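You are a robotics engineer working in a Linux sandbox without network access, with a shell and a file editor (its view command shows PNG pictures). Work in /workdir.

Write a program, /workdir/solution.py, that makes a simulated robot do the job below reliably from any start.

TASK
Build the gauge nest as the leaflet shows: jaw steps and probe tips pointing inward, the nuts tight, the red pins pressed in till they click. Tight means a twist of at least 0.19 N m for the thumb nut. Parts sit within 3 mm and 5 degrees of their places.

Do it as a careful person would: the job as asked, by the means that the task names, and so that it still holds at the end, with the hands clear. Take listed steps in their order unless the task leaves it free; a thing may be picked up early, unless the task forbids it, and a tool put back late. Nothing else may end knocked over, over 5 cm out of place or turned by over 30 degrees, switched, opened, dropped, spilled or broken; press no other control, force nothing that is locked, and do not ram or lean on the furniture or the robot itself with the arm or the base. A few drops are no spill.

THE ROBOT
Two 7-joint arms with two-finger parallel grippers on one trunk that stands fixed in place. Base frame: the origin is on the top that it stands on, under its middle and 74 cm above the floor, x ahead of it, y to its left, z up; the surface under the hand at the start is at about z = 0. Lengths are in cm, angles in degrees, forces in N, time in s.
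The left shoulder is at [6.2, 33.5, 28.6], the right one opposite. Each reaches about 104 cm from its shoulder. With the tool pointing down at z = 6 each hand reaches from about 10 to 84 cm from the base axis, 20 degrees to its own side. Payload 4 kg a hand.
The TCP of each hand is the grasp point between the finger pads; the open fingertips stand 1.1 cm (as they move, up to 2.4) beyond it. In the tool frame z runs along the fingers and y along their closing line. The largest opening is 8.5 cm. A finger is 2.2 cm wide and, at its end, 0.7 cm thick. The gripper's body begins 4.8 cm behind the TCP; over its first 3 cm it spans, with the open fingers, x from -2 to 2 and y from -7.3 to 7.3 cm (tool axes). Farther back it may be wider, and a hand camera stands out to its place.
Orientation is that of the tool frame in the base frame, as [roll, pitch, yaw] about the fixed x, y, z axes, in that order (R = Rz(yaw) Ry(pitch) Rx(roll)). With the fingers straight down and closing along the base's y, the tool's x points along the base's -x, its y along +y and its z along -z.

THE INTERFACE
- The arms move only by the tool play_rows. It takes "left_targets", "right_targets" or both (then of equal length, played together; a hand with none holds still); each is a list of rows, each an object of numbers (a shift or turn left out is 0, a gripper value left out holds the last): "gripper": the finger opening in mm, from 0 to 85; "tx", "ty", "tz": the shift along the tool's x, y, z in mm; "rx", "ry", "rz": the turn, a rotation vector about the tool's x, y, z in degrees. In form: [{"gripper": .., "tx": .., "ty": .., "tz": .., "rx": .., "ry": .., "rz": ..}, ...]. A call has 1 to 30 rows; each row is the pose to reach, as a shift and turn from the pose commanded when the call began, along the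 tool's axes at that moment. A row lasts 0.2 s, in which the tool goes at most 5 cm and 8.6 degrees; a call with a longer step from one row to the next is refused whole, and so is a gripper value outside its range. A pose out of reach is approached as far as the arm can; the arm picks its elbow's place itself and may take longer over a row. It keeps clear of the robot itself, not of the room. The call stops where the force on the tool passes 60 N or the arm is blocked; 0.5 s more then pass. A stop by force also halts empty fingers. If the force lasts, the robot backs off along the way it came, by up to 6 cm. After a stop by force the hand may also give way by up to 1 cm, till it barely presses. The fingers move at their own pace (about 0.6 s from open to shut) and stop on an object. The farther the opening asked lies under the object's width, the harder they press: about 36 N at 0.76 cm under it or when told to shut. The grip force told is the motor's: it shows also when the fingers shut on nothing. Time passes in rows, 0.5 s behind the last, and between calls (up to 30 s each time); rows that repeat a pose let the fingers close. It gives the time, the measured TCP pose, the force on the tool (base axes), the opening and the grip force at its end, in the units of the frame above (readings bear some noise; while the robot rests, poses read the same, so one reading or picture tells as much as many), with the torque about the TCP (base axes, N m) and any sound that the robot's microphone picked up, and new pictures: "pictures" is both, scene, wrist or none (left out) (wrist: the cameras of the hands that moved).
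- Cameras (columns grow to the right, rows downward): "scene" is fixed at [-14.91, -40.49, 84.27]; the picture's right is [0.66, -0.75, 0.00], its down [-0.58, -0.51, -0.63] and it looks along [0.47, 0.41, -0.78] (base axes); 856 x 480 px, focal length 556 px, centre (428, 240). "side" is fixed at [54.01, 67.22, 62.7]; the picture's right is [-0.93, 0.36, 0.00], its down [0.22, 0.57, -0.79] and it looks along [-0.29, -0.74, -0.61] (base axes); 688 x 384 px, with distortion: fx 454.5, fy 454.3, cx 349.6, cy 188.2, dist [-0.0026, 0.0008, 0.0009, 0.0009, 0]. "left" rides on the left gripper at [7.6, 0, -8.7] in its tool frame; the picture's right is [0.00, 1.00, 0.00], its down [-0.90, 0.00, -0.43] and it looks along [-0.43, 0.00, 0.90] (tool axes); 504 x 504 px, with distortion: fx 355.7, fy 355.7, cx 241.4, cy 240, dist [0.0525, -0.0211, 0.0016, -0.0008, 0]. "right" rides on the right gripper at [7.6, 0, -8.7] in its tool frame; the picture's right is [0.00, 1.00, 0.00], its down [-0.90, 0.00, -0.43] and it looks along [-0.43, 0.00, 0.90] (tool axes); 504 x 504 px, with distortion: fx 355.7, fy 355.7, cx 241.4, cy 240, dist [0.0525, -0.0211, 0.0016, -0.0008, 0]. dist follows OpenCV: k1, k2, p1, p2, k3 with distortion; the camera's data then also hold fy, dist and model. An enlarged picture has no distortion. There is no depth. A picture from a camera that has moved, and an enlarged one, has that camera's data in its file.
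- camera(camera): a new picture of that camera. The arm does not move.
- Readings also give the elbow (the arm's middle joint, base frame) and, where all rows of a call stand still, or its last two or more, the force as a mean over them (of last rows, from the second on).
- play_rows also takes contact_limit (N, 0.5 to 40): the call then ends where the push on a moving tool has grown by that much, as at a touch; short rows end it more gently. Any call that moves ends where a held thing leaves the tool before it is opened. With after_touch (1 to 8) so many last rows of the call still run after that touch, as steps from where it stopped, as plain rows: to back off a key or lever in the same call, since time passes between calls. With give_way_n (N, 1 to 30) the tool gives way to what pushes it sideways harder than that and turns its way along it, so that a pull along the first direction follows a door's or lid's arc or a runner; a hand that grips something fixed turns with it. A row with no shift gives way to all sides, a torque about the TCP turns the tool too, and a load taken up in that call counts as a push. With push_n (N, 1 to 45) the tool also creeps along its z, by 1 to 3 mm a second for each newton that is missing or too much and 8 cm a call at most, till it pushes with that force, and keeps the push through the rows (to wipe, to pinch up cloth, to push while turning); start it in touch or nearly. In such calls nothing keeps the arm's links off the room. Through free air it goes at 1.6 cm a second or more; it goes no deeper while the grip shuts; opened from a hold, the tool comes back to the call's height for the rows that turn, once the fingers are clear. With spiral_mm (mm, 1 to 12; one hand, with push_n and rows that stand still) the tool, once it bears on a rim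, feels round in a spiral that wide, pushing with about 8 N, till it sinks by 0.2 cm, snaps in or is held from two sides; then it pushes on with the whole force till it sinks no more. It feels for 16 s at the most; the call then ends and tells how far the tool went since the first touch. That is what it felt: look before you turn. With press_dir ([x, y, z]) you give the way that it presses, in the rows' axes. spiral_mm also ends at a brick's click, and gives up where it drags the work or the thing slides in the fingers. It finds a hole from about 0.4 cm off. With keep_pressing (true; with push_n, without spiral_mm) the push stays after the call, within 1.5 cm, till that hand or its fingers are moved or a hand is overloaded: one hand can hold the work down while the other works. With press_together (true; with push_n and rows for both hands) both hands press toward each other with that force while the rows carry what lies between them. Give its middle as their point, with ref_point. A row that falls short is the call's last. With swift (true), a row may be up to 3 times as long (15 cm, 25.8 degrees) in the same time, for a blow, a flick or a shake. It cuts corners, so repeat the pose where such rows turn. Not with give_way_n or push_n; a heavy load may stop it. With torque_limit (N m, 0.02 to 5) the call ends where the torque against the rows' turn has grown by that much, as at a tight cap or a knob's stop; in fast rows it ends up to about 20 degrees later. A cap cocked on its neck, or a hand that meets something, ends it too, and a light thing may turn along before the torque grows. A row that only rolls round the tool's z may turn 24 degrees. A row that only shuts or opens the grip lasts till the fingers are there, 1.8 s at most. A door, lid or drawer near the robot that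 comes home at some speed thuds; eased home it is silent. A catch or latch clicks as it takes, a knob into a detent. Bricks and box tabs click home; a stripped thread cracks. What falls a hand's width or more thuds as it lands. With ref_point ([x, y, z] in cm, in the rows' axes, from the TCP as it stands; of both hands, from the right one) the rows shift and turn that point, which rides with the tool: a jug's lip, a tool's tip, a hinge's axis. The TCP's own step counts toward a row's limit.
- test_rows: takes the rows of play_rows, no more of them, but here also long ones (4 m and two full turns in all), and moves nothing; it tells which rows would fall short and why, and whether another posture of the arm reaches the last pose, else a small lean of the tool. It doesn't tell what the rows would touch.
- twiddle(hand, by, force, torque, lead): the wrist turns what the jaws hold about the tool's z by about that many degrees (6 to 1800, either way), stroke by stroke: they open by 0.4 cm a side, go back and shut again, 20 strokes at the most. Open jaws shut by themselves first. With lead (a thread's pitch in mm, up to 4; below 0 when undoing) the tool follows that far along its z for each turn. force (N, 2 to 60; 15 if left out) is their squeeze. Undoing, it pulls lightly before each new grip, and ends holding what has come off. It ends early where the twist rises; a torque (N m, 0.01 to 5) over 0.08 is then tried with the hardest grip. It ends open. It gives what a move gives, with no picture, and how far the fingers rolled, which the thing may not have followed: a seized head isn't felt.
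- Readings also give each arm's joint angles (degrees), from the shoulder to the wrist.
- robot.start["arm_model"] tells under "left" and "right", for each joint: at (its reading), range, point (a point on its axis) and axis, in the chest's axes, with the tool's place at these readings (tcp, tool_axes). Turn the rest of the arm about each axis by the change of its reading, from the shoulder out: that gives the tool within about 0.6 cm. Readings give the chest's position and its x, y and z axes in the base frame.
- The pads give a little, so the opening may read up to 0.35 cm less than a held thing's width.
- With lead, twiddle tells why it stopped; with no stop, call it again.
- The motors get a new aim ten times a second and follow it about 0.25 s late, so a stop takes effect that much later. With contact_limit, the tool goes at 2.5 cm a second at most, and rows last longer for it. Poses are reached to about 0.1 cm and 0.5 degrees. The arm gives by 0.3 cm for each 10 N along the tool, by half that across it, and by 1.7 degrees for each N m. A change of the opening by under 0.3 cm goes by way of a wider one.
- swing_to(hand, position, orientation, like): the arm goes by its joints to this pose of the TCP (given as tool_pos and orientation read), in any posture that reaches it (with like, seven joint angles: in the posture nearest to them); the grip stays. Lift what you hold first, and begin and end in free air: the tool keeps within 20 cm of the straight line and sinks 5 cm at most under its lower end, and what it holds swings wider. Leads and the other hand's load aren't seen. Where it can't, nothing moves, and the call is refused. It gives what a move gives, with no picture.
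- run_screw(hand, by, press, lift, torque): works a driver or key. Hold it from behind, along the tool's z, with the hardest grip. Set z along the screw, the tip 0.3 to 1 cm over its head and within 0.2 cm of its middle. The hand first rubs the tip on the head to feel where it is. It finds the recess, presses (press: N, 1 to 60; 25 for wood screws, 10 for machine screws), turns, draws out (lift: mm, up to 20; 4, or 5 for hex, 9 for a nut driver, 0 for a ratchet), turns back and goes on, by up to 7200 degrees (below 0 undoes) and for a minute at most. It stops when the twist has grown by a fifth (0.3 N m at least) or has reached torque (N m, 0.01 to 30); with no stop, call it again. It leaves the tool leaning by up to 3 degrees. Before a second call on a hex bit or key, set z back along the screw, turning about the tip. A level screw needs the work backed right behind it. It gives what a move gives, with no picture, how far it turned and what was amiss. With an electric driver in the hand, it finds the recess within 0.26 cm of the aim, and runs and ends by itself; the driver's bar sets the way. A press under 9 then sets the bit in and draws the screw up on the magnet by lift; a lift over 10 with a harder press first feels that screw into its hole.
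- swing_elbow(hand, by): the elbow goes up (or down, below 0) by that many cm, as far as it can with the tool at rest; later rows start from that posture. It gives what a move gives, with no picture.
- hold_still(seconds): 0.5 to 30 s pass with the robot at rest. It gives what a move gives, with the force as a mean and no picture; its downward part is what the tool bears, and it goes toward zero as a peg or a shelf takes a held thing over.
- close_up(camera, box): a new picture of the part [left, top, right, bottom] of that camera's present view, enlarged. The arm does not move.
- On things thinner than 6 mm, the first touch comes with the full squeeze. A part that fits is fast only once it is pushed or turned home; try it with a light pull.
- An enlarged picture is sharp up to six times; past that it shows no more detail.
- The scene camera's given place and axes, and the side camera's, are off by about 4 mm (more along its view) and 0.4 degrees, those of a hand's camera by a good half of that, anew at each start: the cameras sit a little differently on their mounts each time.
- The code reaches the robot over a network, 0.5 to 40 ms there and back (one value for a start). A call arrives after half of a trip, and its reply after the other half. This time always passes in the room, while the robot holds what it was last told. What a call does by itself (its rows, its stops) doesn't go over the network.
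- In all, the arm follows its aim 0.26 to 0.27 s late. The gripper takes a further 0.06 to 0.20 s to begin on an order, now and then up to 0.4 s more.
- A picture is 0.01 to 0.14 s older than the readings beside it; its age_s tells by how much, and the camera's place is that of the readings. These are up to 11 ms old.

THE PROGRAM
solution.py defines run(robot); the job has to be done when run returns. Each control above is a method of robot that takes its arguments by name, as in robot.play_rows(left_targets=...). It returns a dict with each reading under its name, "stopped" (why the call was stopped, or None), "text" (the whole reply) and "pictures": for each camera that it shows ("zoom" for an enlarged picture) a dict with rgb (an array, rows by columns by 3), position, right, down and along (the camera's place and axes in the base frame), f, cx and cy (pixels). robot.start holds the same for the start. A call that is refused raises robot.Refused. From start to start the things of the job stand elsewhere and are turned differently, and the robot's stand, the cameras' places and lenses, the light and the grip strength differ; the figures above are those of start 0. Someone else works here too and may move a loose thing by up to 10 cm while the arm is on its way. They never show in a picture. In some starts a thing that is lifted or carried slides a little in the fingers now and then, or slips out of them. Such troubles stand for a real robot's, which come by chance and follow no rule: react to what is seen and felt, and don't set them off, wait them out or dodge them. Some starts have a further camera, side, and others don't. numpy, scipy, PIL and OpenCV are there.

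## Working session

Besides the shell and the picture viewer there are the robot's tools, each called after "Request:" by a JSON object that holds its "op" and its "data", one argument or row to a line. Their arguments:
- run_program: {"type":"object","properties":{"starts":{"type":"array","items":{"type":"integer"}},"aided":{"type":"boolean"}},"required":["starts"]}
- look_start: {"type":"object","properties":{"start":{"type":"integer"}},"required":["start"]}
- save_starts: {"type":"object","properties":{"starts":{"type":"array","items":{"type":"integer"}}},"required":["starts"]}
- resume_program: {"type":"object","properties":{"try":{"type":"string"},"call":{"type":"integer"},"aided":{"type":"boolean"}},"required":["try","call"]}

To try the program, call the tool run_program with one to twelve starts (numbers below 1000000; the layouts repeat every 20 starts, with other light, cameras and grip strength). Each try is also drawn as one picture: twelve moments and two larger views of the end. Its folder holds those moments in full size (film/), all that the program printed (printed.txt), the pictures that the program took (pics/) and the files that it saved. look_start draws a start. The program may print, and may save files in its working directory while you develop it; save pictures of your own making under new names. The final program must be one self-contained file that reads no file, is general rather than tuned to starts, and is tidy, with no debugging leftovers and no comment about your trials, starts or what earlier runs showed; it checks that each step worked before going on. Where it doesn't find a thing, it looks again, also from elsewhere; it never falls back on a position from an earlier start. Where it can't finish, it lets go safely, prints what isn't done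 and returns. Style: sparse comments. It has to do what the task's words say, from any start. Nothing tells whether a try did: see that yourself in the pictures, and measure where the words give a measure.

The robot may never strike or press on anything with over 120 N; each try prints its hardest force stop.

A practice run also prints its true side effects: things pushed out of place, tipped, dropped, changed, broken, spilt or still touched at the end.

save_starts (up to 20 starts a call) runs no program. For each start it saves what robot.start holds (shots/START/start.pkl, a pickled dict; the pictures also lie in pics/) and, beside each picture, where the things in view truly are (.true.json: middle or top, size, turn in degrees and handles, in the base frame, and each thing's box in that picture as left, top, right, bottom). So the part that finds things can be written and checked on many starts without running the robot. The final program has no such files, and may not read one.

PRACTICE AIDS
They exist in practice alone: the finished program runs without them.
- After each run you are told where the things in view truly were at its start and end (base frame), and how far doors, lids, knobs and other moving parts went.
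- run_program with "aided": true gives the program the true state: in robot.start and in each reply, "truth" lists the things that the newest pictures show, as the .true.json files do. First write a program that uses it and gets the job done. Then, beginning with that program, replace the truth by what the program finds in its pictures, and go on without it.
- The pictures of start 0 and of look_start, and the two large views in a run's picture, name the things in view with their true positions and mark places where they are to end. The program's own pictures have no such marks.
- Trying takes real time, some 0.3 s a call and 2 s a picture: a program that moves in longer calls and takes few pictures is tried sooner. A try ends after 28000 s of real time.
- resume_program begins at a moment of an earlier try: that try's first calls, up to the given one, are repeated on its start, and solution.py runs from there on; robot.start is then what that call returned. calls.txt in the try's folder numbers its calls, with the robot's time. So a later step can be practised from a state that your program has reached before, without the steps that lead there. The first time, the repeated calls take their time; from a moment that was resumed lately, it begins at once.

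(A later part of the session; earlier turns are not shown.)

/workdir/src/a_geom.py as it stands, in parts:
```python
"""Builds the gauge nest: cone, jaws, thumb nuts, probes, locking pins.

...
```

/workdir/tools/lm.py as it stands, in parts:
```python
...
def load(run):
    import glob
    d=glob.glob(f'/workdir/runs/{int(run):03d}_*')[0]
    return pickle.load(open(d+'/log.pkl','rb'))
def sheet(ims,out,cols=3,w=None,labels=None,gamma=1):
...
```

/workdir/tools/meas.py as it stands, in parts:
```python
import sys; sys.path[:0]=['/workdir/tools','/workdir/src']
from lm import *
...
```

View /workdir/v/b.png

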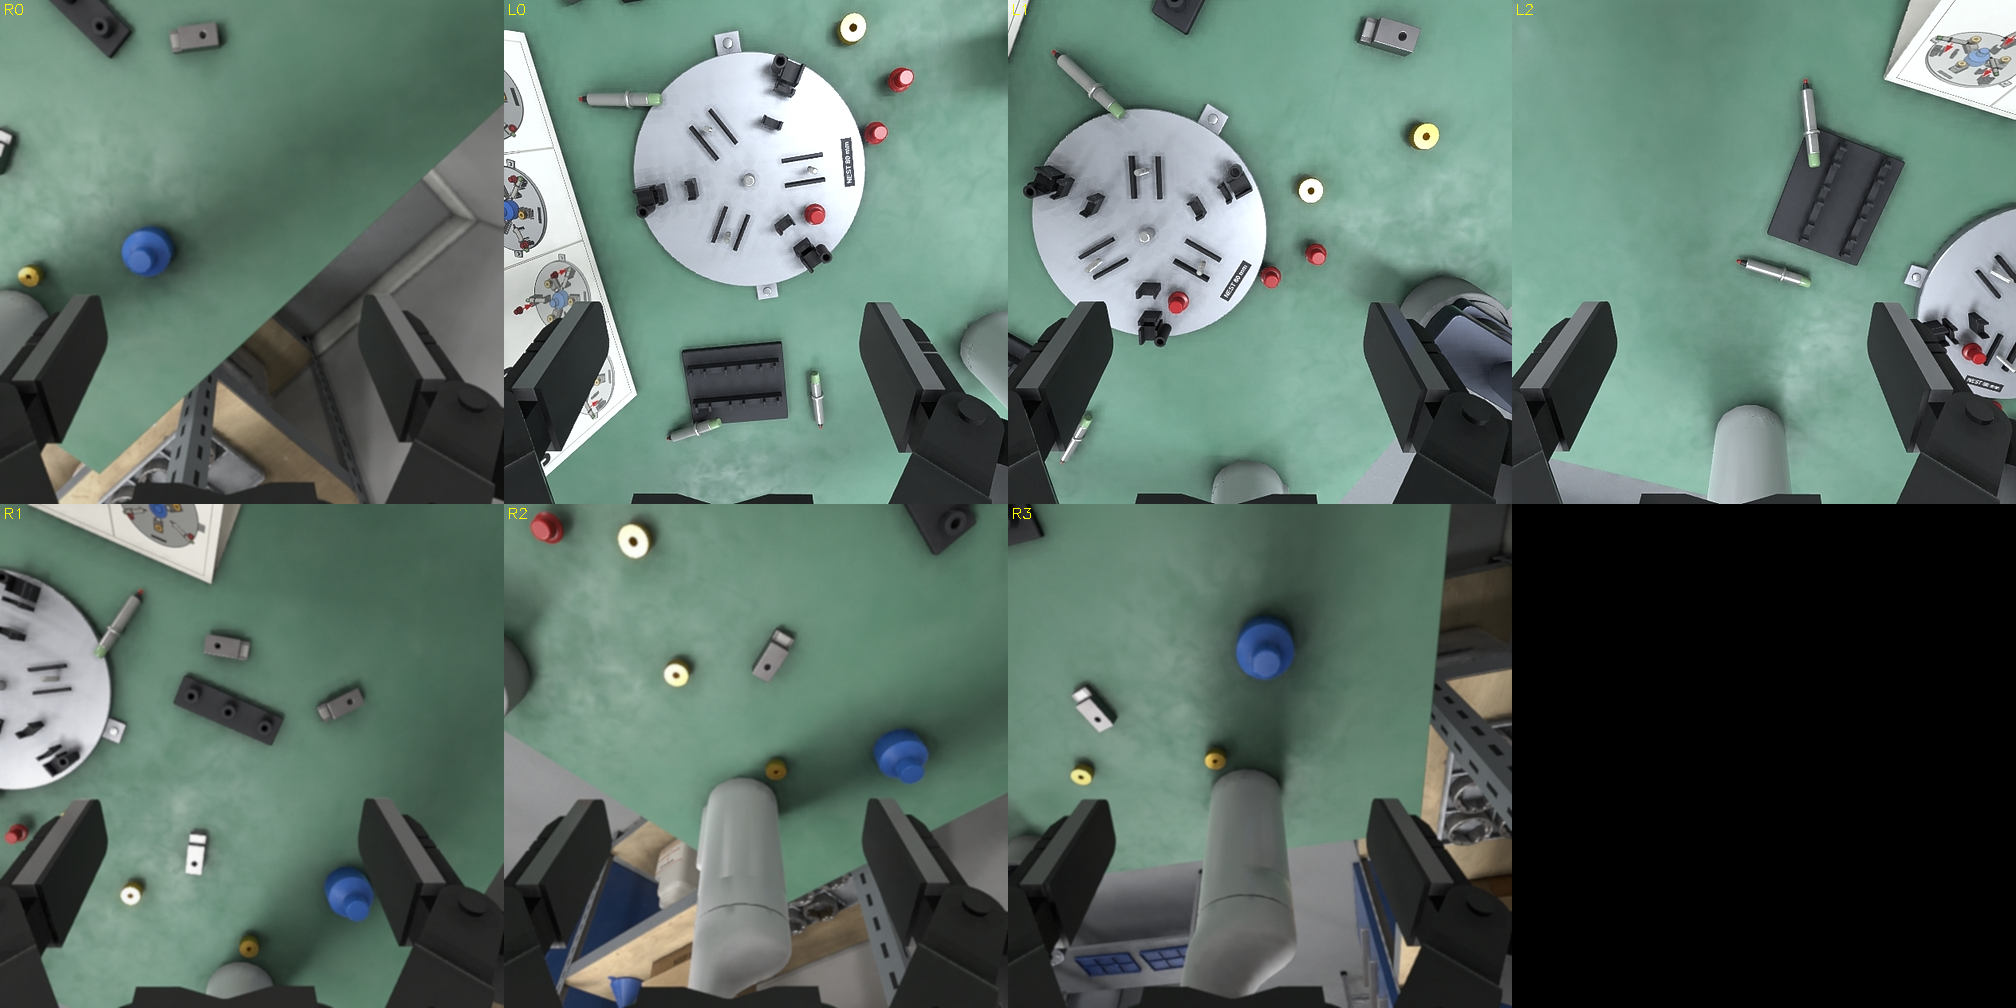

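View /workdir/v/a.png

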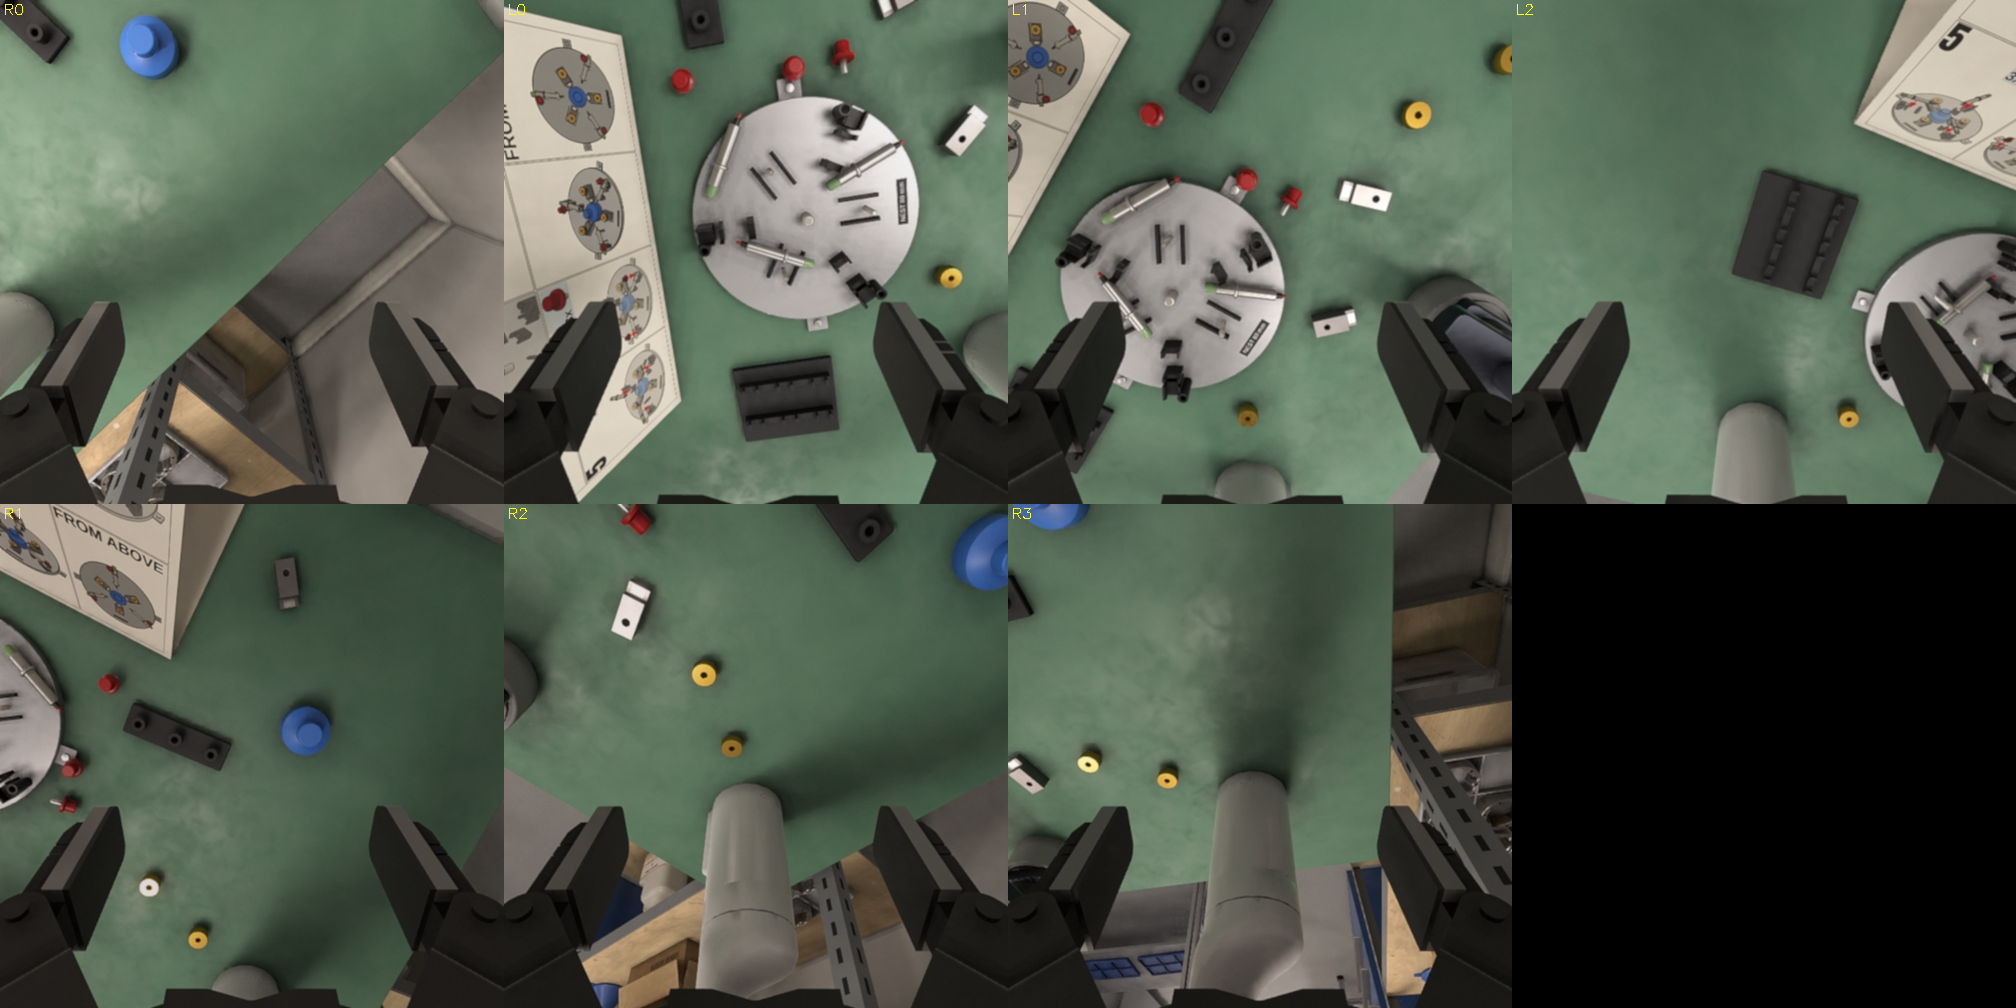

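```bash
cd /workdir; cat > /tmp/s2.py <<'E'
import sys; sys.path[:0]=['/workdir/tools']
from lm import *
ims=[];lab=[]
for s in range(12):
    L=pickle.load(open(f'/workdir/runs/009_start{s}/log.pkl','rb'))
    for p in L:
        if p['tag'] in ('L0','R1'): ims.append(p['rgb']); lab.append(f"{s} {p['tag']}")
sheet(ims,'/workdir/v/a.png',6,330,lab)
E
python3 /tmp/s2.py
cat > tools/truth.py <<'E'
import json,glob
def truth(s):
    out=[]
    for f in sorted(glob.glob(f'/workdir/shots/{s%20}/pics/*.true.json')):
        for t in json.load(open(f))['things']:
            if not any(o['name']==t['name'] and o['centre']==t['centre'] for o in out): out.append(t)
    return out
E
cat > /tmp/s3.py <<'E'
import sys; sys.path[:0]=['/workdir/tools']
from truth import *
from lm import *
ims=[]
for s in range(20):
    im=np.full((290,440,3),255,np.uint8); k=4
    f=lambda x,y:(int(220-y*k),int(270-x*k))
    T=truth(s)
    for b in ((6,33),(6,-33),(0,0)): cv2.circle(im,f(*b),int(4.6*k),(120,120,120),-1)
    for b in ((6,33),(6,-33)): cv2.circle(im,f(*b),int(25*k),(200,200,200),1)
    col={'centring cone':(0,0,255),'stepped jaw':(90,90,90),'gauge probe':(0,160,0),'thumb nut':(230,170,0),'locking pin':(255,0,0),'leaflet':(0,200,200),'pin stand':(0,0,0),'probe rest':(0,0,0)}
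    for t in T:
        c=t['centre'];a=np.radians(t['yaw']);u=np.array([np.cos(a),np.sin(a)]);v=np.array([-u[1],u[0]])
        if t['name']=='probe rest': pass
        P=[f(*(np.array(c[:2])+u*i*t['size'][0]/2+v*j*t['size'][1]/2)) for i,j in((1,1),(1,-1),(-1,-1),(-1,1))]
        cv2.polylines(im,[np.array(P)],True,col.get(t['name'],(255,0,255)),1 if t['name'] in('leaflet','pin stand','probe rest') else 2)
    st=[t for t in T if t['name']=='pin stand']
    if st: cv2.circle(im,f(st[0]['centre'][0]-7.5,st[0]['centre'][1]+24.5),int(12.2*k),(150,150,220),1)
    from collections import Counter
    print(s,dict(Counter(t['name'].split()[-1] for t in T)))
    cv2.putText(im,str(s),(3,20),0,.7,(0,0,0),2); ims.append(im)
sheet(ims,'/workdir/v/b.png',4)
E
python3 /tmp/s3.py | grep -v "'cone': 1, 'jaw': 3" | head -30
```

```text
(no output)
```

View /workdir/v/a.png

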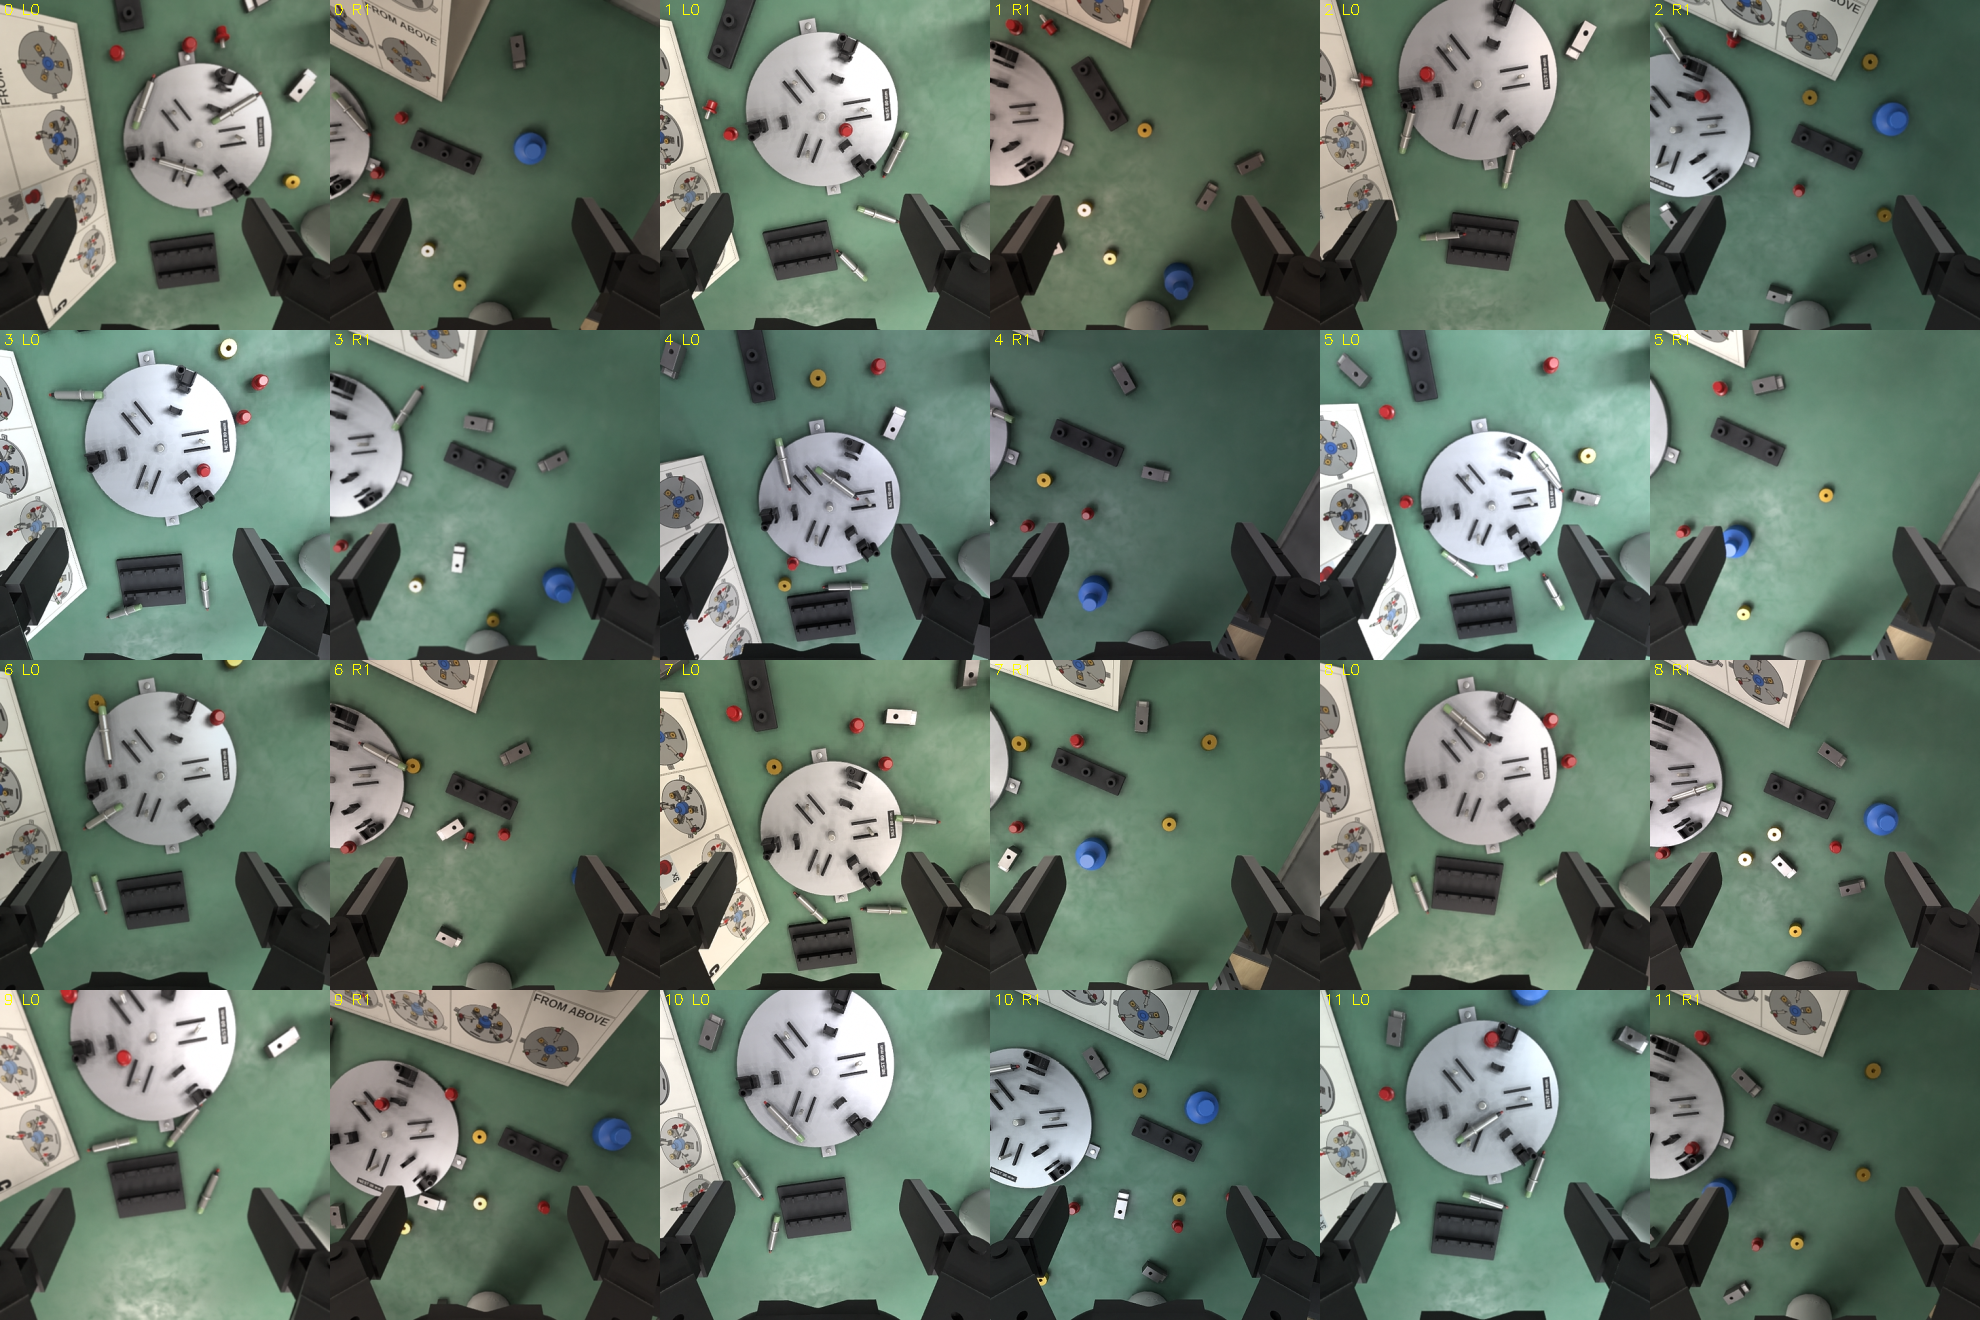

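View /workdir/v/b.png

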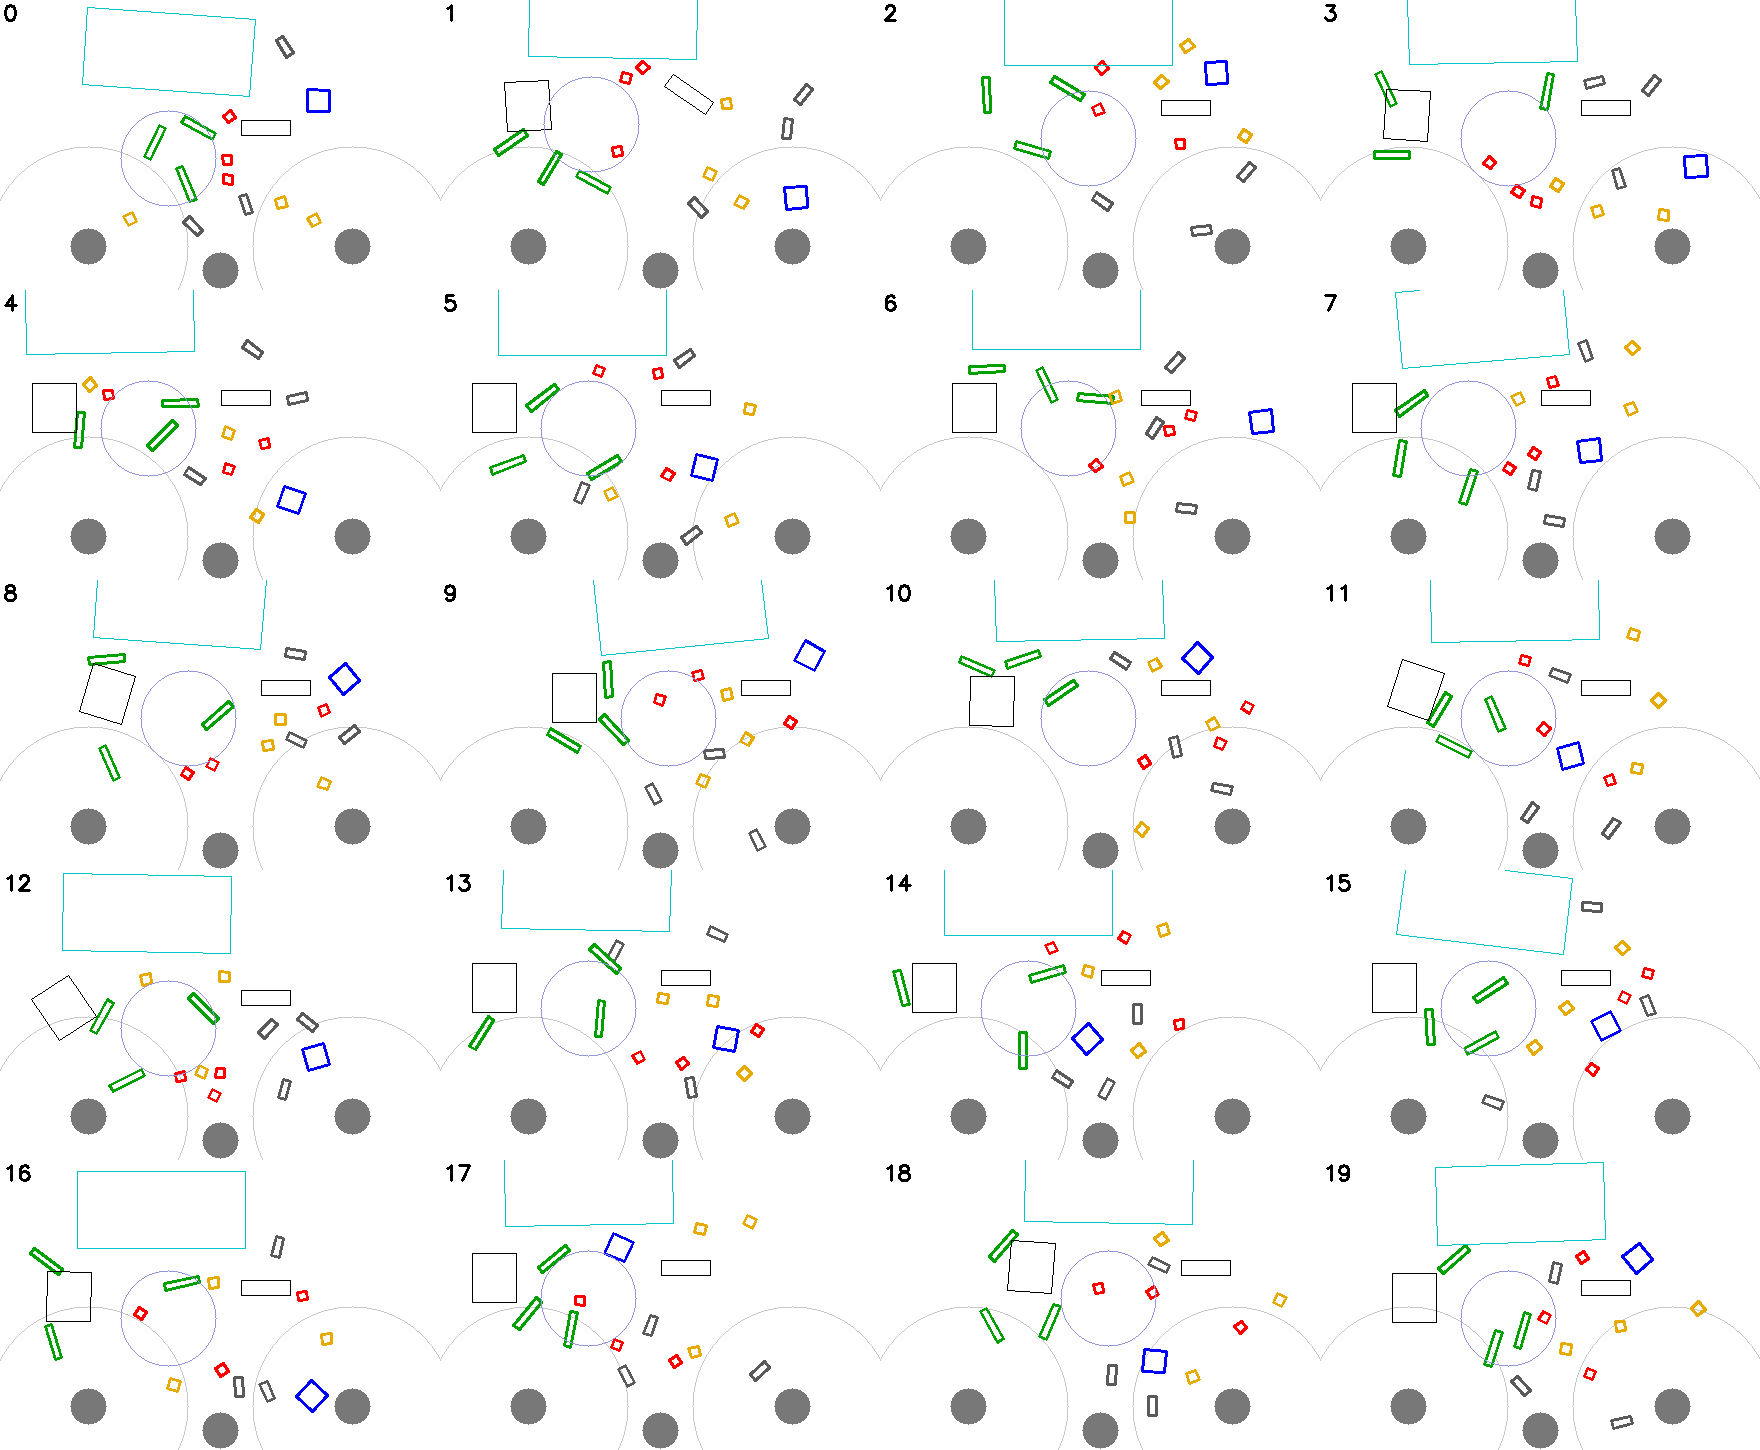

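```bash
cd /workdir; cat /tmp/fp3.py; cat /tmp/fq.py; python3 - <<'E'
import pickle
s=pickle.load(open('shots/0/start.pkl','rb'))
for h in ('left','right'): print([j['range'] for j in s['arm_model'][h]['joints']] if 'joints' in s['arm_model'][h] else s['arm_model'][h])
E
```

```text
import sys; sys.path[:0]=['/workdir/tools']
from meas import *
L=load(5)
par=dict(px=0,x=33,y=18,yaw=0,zp=1.2,R=12,sr=11.2,sy=1.36,sz=4.0,so=.6,si=.36,a0=5.6,a1=6.4,b0=9,b1=9.45,c0=10,c1=11.75,wo=.97,wi=.65,wt=.75,zf=2.8,zw=3.8,zc=3.6,
 r0=3.85,r1=8.15,ro=1.5,ri=1.08,rt=1.2,rz=1.7,rc=1.5,st=6.4,stz=4.25,str=.3,stt=.2,stc=4.1,gr=.6,gz=3.05,gt=.45,gc=2.9,**{f'm{i}':0 for i in range(6)})
def build(q):
    globals().update(q)
    s=Shape(.3); s.lathe([(R,0),(R,zp)],'plate',edges=False,sides=90).ring(R,zr)
    s.lathe([(gr,zp),(gr,gc),(gt,gz)],'steel')
    for a in(0,120,240):
        T=turn(Z,a)
        for x0,x1 in((a0,a1),(b0,b1),(c0,c1)):
            s.box((x0,x1),(-wo,wp),(zp,zf),'black',T)
            for k,w_,t_ in((-1,wo,wt),(1,wp,wu)): s.prism(x0,x1,[(k*wi,zf),(k*w_,zf),(k*w_,zw),(k*t_,zw),(k*wi,zc)],'black',T)
        s.lathe([(so,zp),(so,sz)],'black',T@pose([sr,sy,0]))
        T=turn(Z,a+60)
        for k in(-1,1): s.prism(r0,r1,[(k*ri,zp),(k*ro,zp),(k*ro,rz),(k*rt,rz),(k*ri,rc)],'black',T)
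        s.lathe([(q['str'],zp),(q['str'],stc),(stt,stz)],'steel',T@pose([st,0,0]))
    return [(s,pose([x,y,0],rot(Z,yaw)))]

par=pickle.load(open('/tmp/plate2.pkl','rb'))
par.update(wp=.9,wu=.78,zr=1.2,zp=1.28,yaw=0)
L4=load(4)
V=[p for i,p in enumerate(L) if p['tag'].startswith(('plate','spigot','cradle120','stud60','cradle240')) and i not in(20,28)]+L4[2::2]
obs,sp,M=fit(V,build,par,[k for k in par if k not in('si',)],(6,4,3,2))
print([ round(float(np.median(np.abs(r))),2) for o,r in zip(obs,sp)])
pickle.dump(par,open('/tmp/plate3.pkl','wb'))
sheet(overlay([L[i] for i in(12,44,57)],build,par,M),'/workdir/v/a.png',3)
import sys; sys.path[:0]=['/workdir/tools']
from meas import *
L=load(6)
p0=pickle.load(open('/tmp/plate3.pkl','rb'))
base={k:p0[k] for k in [f'm{i}' for i in range(6)]+['px']}
ims=[]
def P6(q): return pose([q['x'],q['y'],q['z']],rot(Z,q['yaw'])@rot(Y,q['pitch']))
def probe(q):
    globals().update(q); s=Shape(.15); T=turn(Y,90)
    s.lathe([(rb-.05,b0),(rb,b0+.05),(rb,b1-.05),(rb-.05,b1)],'steel',T)
    s.lathe([(rc-.08,c0),(rc,c0+.08),(rc,c1-.08),(rc-.08,c1)],'steel',T)
    s.lathe([(g0,e0),(g1,e0+ec),(g2,b0)],'green',T)
    s.lathe([(n0,b1),(n1,t0)],'black',T)
    s.lathe([(rt,t0),(rt,t1),(.05,t2)],'red',T)
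    return [(s,P6(q))]
par=dict(base,x=25.35,y=35,z=.9,yaw=-9,pitch=2,rb=.6,b0=-3.25,b1=3.25,rc=.85,c0=-1.3,c1=-.9,g0=.4,g1=.55,g2=.58,e0=-4.4,ec=.2,n0=.38,n1=.3,t0=3.95,rt=.2,t1=4.3,t2=4.4)
V=[p for p in L if p['tag'].startswith('probe')]
fit([p for p in V if p['tag'].startswith('probe ')],probe,par,['x','y','z','yaw','pitch'],(16,10,6),quiet=True)
o,sp,M=fit(V,probe,par,[k for k in par if k not in base and k!='e0'],(14,9,6,4,3),quiet=True)
ims+=overlay([L[5],L[6]],probe,par,M)
def jaw(q):
    globals().update(q); s=Shape(.15)
    s.box((-2.4,xs),(-w,w),(0,h),'jaw'); s.box((xs,xe),(-w2,w2),(0,hs),'jaw'); s.ring(rh,h,pose([xh,0,0]))
    return [(s,P6(q))]
par=dict(base,x=19.85,y=1.3,z=0.12,yaw=168,pitch=0,xs=1.6,xe=2.4,w=1,w2=1,h=1.8,hs=1.2,rh=.4,xh=-.6)
V=[p for p in L if p['tag'].startswith('jaw')]
fit(V,jaw,par,['x','y','z','yaw'],(20,12,6),quiet=True)
o,sp,M=fit(V,jaw,par,[k for k in par if k not in base and k!='pitch'],(20,14,9,6,4,3),quiet=True)
ims+=overlay([L[20],L[24]],jaw,par,M)
def pin(q):
    globals().update(q); s=Shape(.1)
    s.lathe([(rs-.1,0),(rs,.12),(rs,f0)],'steel'); s.lathe([(rf-.04,f0),(rf,f0+.04),(rf,f1-.04),(rf-.04,f1)],'red'); s.lathe([(rh,f1),(rh,h1),(rt,h)],'red')
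    return [(s,P6(q))]
par=dict(base,x=26.65,y=1.4,z=0.12,yaw=0,pitch=0,rs=.3,f0=1.4,f1=1.75,rf=1.1,rh=.72,h1=2.88,rt=.62,h=3)
V=[p for p in L if p['tag'].startswith('pin')]
fit(V,pin,par,['x','y','z'],(20,12,6),quiet=True)
o,sp,M=fit(V,pin,par,[k for k in par if k not in base and k not in('pitch','yaw','h')],(14,9,6,4,3),quiet=True)
ims+=overlay([L[25]],pin,par,M)
L=load(7)
def cn(q):
    globals().update(q); s=Shape(.2); n=Shape(.1)
    s.lathe([(rb,0),(rb,z1),(rk+.02,z2)],'blue',sides=40); s.lathe([(rk,z2),(rk,z3),(rt,z4)],'blue')
    n.lathe([(ru,0),(ru,n1)],'y'); n.lathe([(rn,n1),(rn,n2)],'y'); n.ring(rh,n2)
    return [(s,pose([x,y,z])),(n,pose([x2,y2,z]))]
par=dict({f'm{i}':0 for i in range(6)},px=-.3,x=27.3,y=-12.4,z=0,x2=37.8,y2=-22.8,rb=2.7,z1=2.4,rk=1.25,z2=3.5,z3=5.05,rt=1.1,z4=5.2,ru=.8,n1=.7,rn=1.23,n2=1.7,rh=.37)
V=[p for p in L if p['tag'].startswith(('cone','nut'))]
for p in V: p['only']=int(p['tag'].startswith('nut'))
fit(V,cn,par,['x','y','x2','y2','m0','m1','m3','m4'],(30,20,12,6),quiet=True)
o,sp,M=fit(V,cn,par,[k for k in par if k not in ('px','z','rb')],(20,14,9,6,4,3),quiet=True)
ims+=overlay([L[3],L[4],L[13]],cn,par,M)
sheet(ims,'/workdir/v/a.png',4)
{'at': [20.34, 23.17, -20.58, 68.76, 7.98, 89.4, 140.48], 'range': [[-175.0, 175.0], [-126.0, 126.0], [-175.0, 175.0], [2.0, 145.0], [-175.0, 175.0], [-117.0, 117.0], [-175.0, 175.0]], 'point': [[6.0, 33.0, -12.83], [6.19, 33.5, 0.0], [14.17, 31.22, 19.35], [21.53, 27.86, 38.77], [37.22, 14.12, 38.65], [45.38, 7.38, 38.54], [45.38, 7.37, 21.8]], 'axis': [[0.0, 0.0, -1.0], [0.3476, 0.9376, 0.0], [0.3689, -0.1367, 0.9194], [0.6285, 0.7654, -0.1383], [0.7719, -0.6356, -0.0102], [0.6357, 0.772, 0.0006], [0.0006, 0.0003, -1.0]], 'slides': [False, False, False, False, False, False, False], 'tcp': [45.39, 7.37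, 7.59], 'tool_axes': [[-1.0, -0.0008, -0.0006], [-0.0008, 1.0, 0.0003], [0.0006, 0.0003, -1.0]]}
{'at': [-46.46, 40.54, -88.78, 95.21, 40.73, 85.21, 133.98], 'range': [[-175.0, 175.0], [-126.0, 126.0], [-175.0, 175.0], [2.0, 145.0], [-175.0, 175.0], [-117.0, 117.0], [-175.0, 175.0]], 'point': [[6.0, -33.0, -12.83], [5.61, -33.37, 0.0], [14.57, -43.72, 15.99], [23.67, -53.27, 32.39], [37.77, -37.97, 31.08], [45.09, -30.36, 30.21], [45.09, -30.35, 13.46]], 'axis': [[0.0, 0.0, 1.0], [0.7249, 0.6889, 0.0], [-0.4478, 0.4712, -0.7599], [-0.508, 0.5653, 0.6499], [-0.6921, -0.717, 0.0827], [-0.7195, 0.6945, -0.0005], [-0.0008, -0.0002, 1.0]], 'slides': [False, False, False, False, False, False, False], 'tcp': [45.1, -30.34, -0.74], 'tool_axes': [[-1.0, 0.0002, -0.0008], [0.0002, 1.0, 0.0002], [0.0008, 0.0002, -1.0]]}
```

```bash
cd /workdir; python3 - <<'E'
import sys; sys.path[:0]=['/workdir/tools']
from lm import *
import glob
ims=[];lab=[]
for s in range(20):
    d=pickle.load(open(f'shots/{s}/start.pkl','rb'))
    if 'side' in d['pictures'] and len(ims)<4: ims.append(d['pictures']['side']['rgb']); lab.append(s)
for s in (0,9): 
    d=pickle.load(open(f'shots/{s}/start.pkl','rb')); ims.append(d['pictures']['scene']['rgb']); lab.append(s)
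sheet(ims,'v/a.png',2,856,lab,.8)
E
```

```text
(no output)
```

View /workdir/v/a.png

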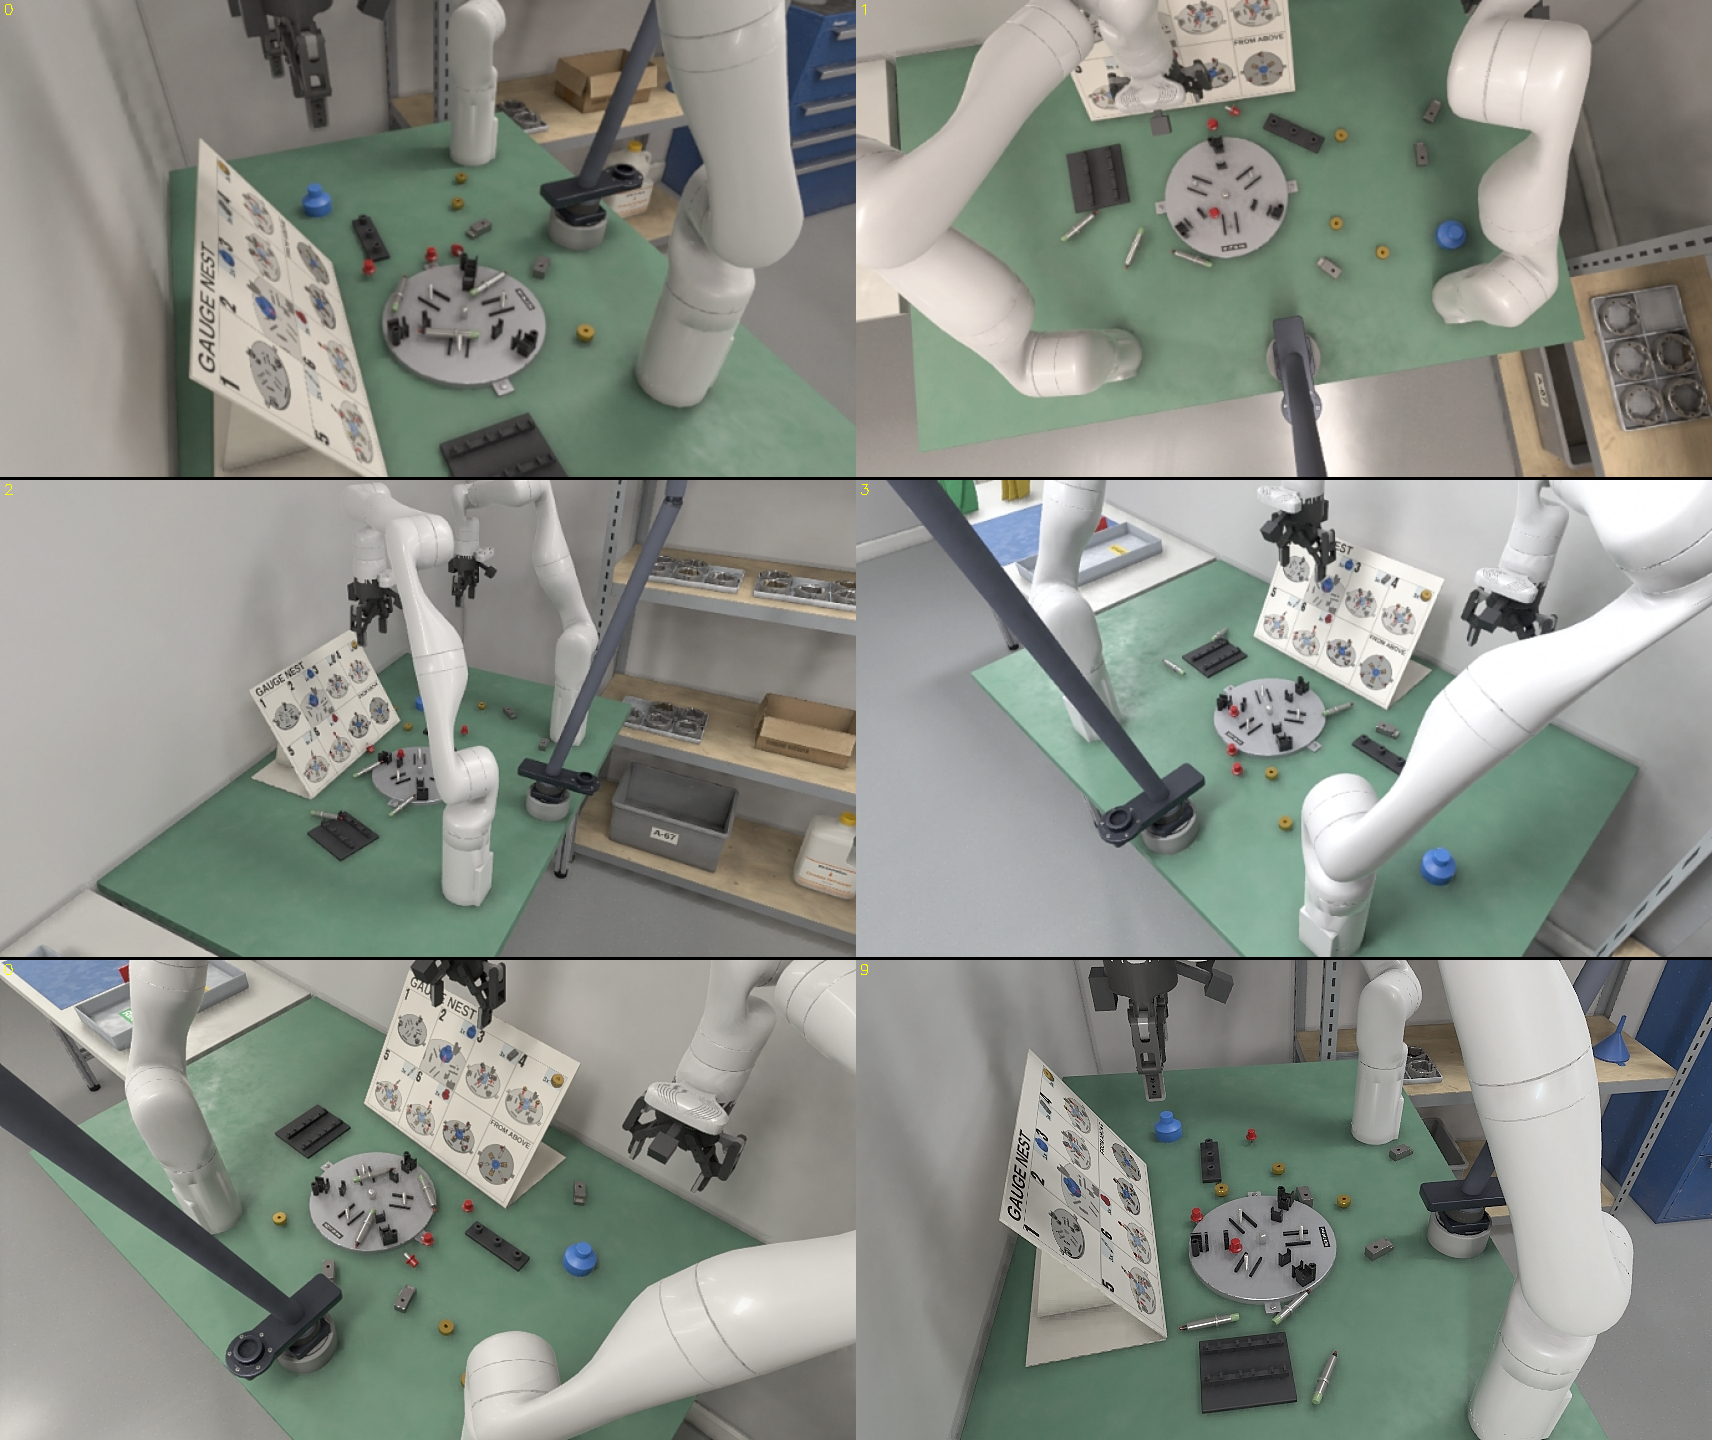

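```bash
cd /workdir; python3 - <<'E'
import sys; sys.path[:0]=['/workdir/tools']
from lm import *
L=load(7)
print([(i,p['tag']) for i,p in enumerate(L)])
L8=load(8)
print([(i,p['tag']) for i,p in enumerate(L8)])
L5=load(5)
print([(i,p['tag']) for i,p in enumerate(L5)])
E
```

```text
[(0, 'cone -60 0'), (1, 'nut -60 0'), (2, 'stand -60 0'), (3, 'cone -90 -35'), (4, 'nut -90 -35'), (5, 'stand -90 -35'), (6, 'cone -180 -35'), (7, 'nut -180 -35'), (8, 'stand -180 -35'), (9, 'cone -150 0'), (10, 'nut -150 0'), (11, 'stand -150 0'), (12, 'cone -240 10'), (13, 'nut -240 10'), (14, 'stand -240 10'), (15, 'fingers 85'), (16, 'fingerz 85'), (17, 'front 85'), (18, 'fingers 45'), (19, 'fingerz 45'), (20, 'front 45'), (21, 'fingers 28'), (22, 'fingerz 28'), (23, 'front 28'), (24, 'fingers 15'), (25, 'fingerz 15'), (26, 'front 15'), (27, 'fingers 0'), (28, 'fingerz 0'), (29, 'front 0'), (30, 'frontwide'), (31, 'side'), (32, 'sidewide')]
[(0, 'cone open'), (1, 'cone held'), (2, 'cone hover'), (3, 'cone in'), (4, 'cone left'), (5, 'jaw open'), (6, 'jaw held'), (7, 'jaw hover'), (8, 'jaw in'), (9, 'jaw left'), (10, 'nut open'), (11, 'nut held'), (12, 'nut hover'), (13, 'nut in'), (14, 'twiddled'), (15, 'twiddled'), (16, 'twiddled'), (17, 'nut left'), (18, 'probe open'), (19, 'probe held'), (20, 'probe hover'), (21, 'probe in'), (22, 'probe left'), (23, 'pin open'), (24, 'pin held'), (25, 'pin hover'), (26, 'pin in'), (27, 'pushed'), (28, 'pushed'), (29, 'pushed'), (30, 'pin left')]
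[(0, 'plate 0 0'), (1, 'spigot 0 0'), (2, 'cradle0 0 0'), (3, 'stud60 0 0'), (4, 'cradle120 0 0'), (5, 'stud180 0 0'), (6, 'cradle240 0 0'), (7, 'stud300 0 0'), (8, 'plate 0 25'), (9, 'spigot 0 25'), (10, 'cradle0 0 25'), (11, 'stud60 0 25'), (12, 'cradle120 0 25'), (13, 'stud180 0 25'), (14, 'cradle240 0 25'), (15, 'stud300 0 25'), (16, 'plate 60 25'), (17, 'spigot 60 25'), (18, 'cradle0 60 25'), (19, 'stud60 60 25'), (20, 'cradle120 60 25'), (21, 'stud180 60 25'), (22, 'cradle240 60 25'), (23, 'stud300 60 25'), (24, 'plate 60 -10'), (25, 'spigot 60 -10'), (26, 'cradle0 60 -10'), (27, 'stud60 60 -10'), (28, 'cradle120 60 -10'), (29, 'stud180 60 -10'), (30, 'cradle240 60 -10'), (31, 'stud300 60 -10'), (32, 'plate 120 -10'), (33, 'spigot 120 -10'), (34, 'cradle0 120 -10'), (35, 'stud60 120 -10'), (36, 'cradle120 120 -10'), (37, 'stud180 120 -10'), (38, 'cradle240 120 -10'), (39, 'stud300 120 -10'), (40, 'plate 120 25'), (41, 'spigot 120 25'), (42, 'cradle0 120 25'), (43, 'stud60 120 25'), (44, 'cradle120 120 25'), (45, 'stud180 120 25'), (46, 'cradle240 120 25'), (47, 'stud300 120 25'), (48, 'plate 180 25'), (49, 'spigot 180 25'), (50, 'cradle0 180 25'), (51, 'stud60 180 25'), (52, 'cradle120 180 25'), (53, 'stud180 180 25'), (54, 'cradle240 180 25'), (55, 'stud300 180 25'), (56, 'plate 150 -25'), (57, 'spigot 150 -25'), (58, 'cradle0 150 -25'), (59, 'stud60 150 -25'), (60, 'cradle120 150 -25'), (61, 'stud180 150 -25'), (62, 'cradle240 150 -25'), (63, 'stud300 150 -25'), (64, 'plate 210 -25'), (65, 'spigot 210 -25'), (66, 'cradle0 210 -25'), (67, 'stud60 210 -25'), (68, 'cradle120 210 -25'), (69, 'stud180 210 -25'), (70, 'cradle240 210 -25'), (71, 'stud300 210 -25'), (72, 'plate 240 0'), (73, 'spigot 240 0'), (74, 'cradle0 240 0'), (75, 'stud60 240 0'), (76, 'cradle120 240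 0'), (77, 'stud180 240 0'), (78, 'cradle240 240 0'), (79, 'stud300 240 0')]
```

```bash
cd /workdir; python3 - <<'E'
import sys; sys.path[:0]=['/workdir/tools']
from lm import *
L=load(7);L8=load(8);L5=load(5)
S=[L[i] for i in(15,18,24,31,5)]+[L8[i] for i in(2,7,12,25)]+[L5[i] for i in(12,44,62)]
sheet([p['rgb'] for p in S],'v/a.png',4,None,[p['tag'] for p in S],.65)
E
```

```text
(no output)
```

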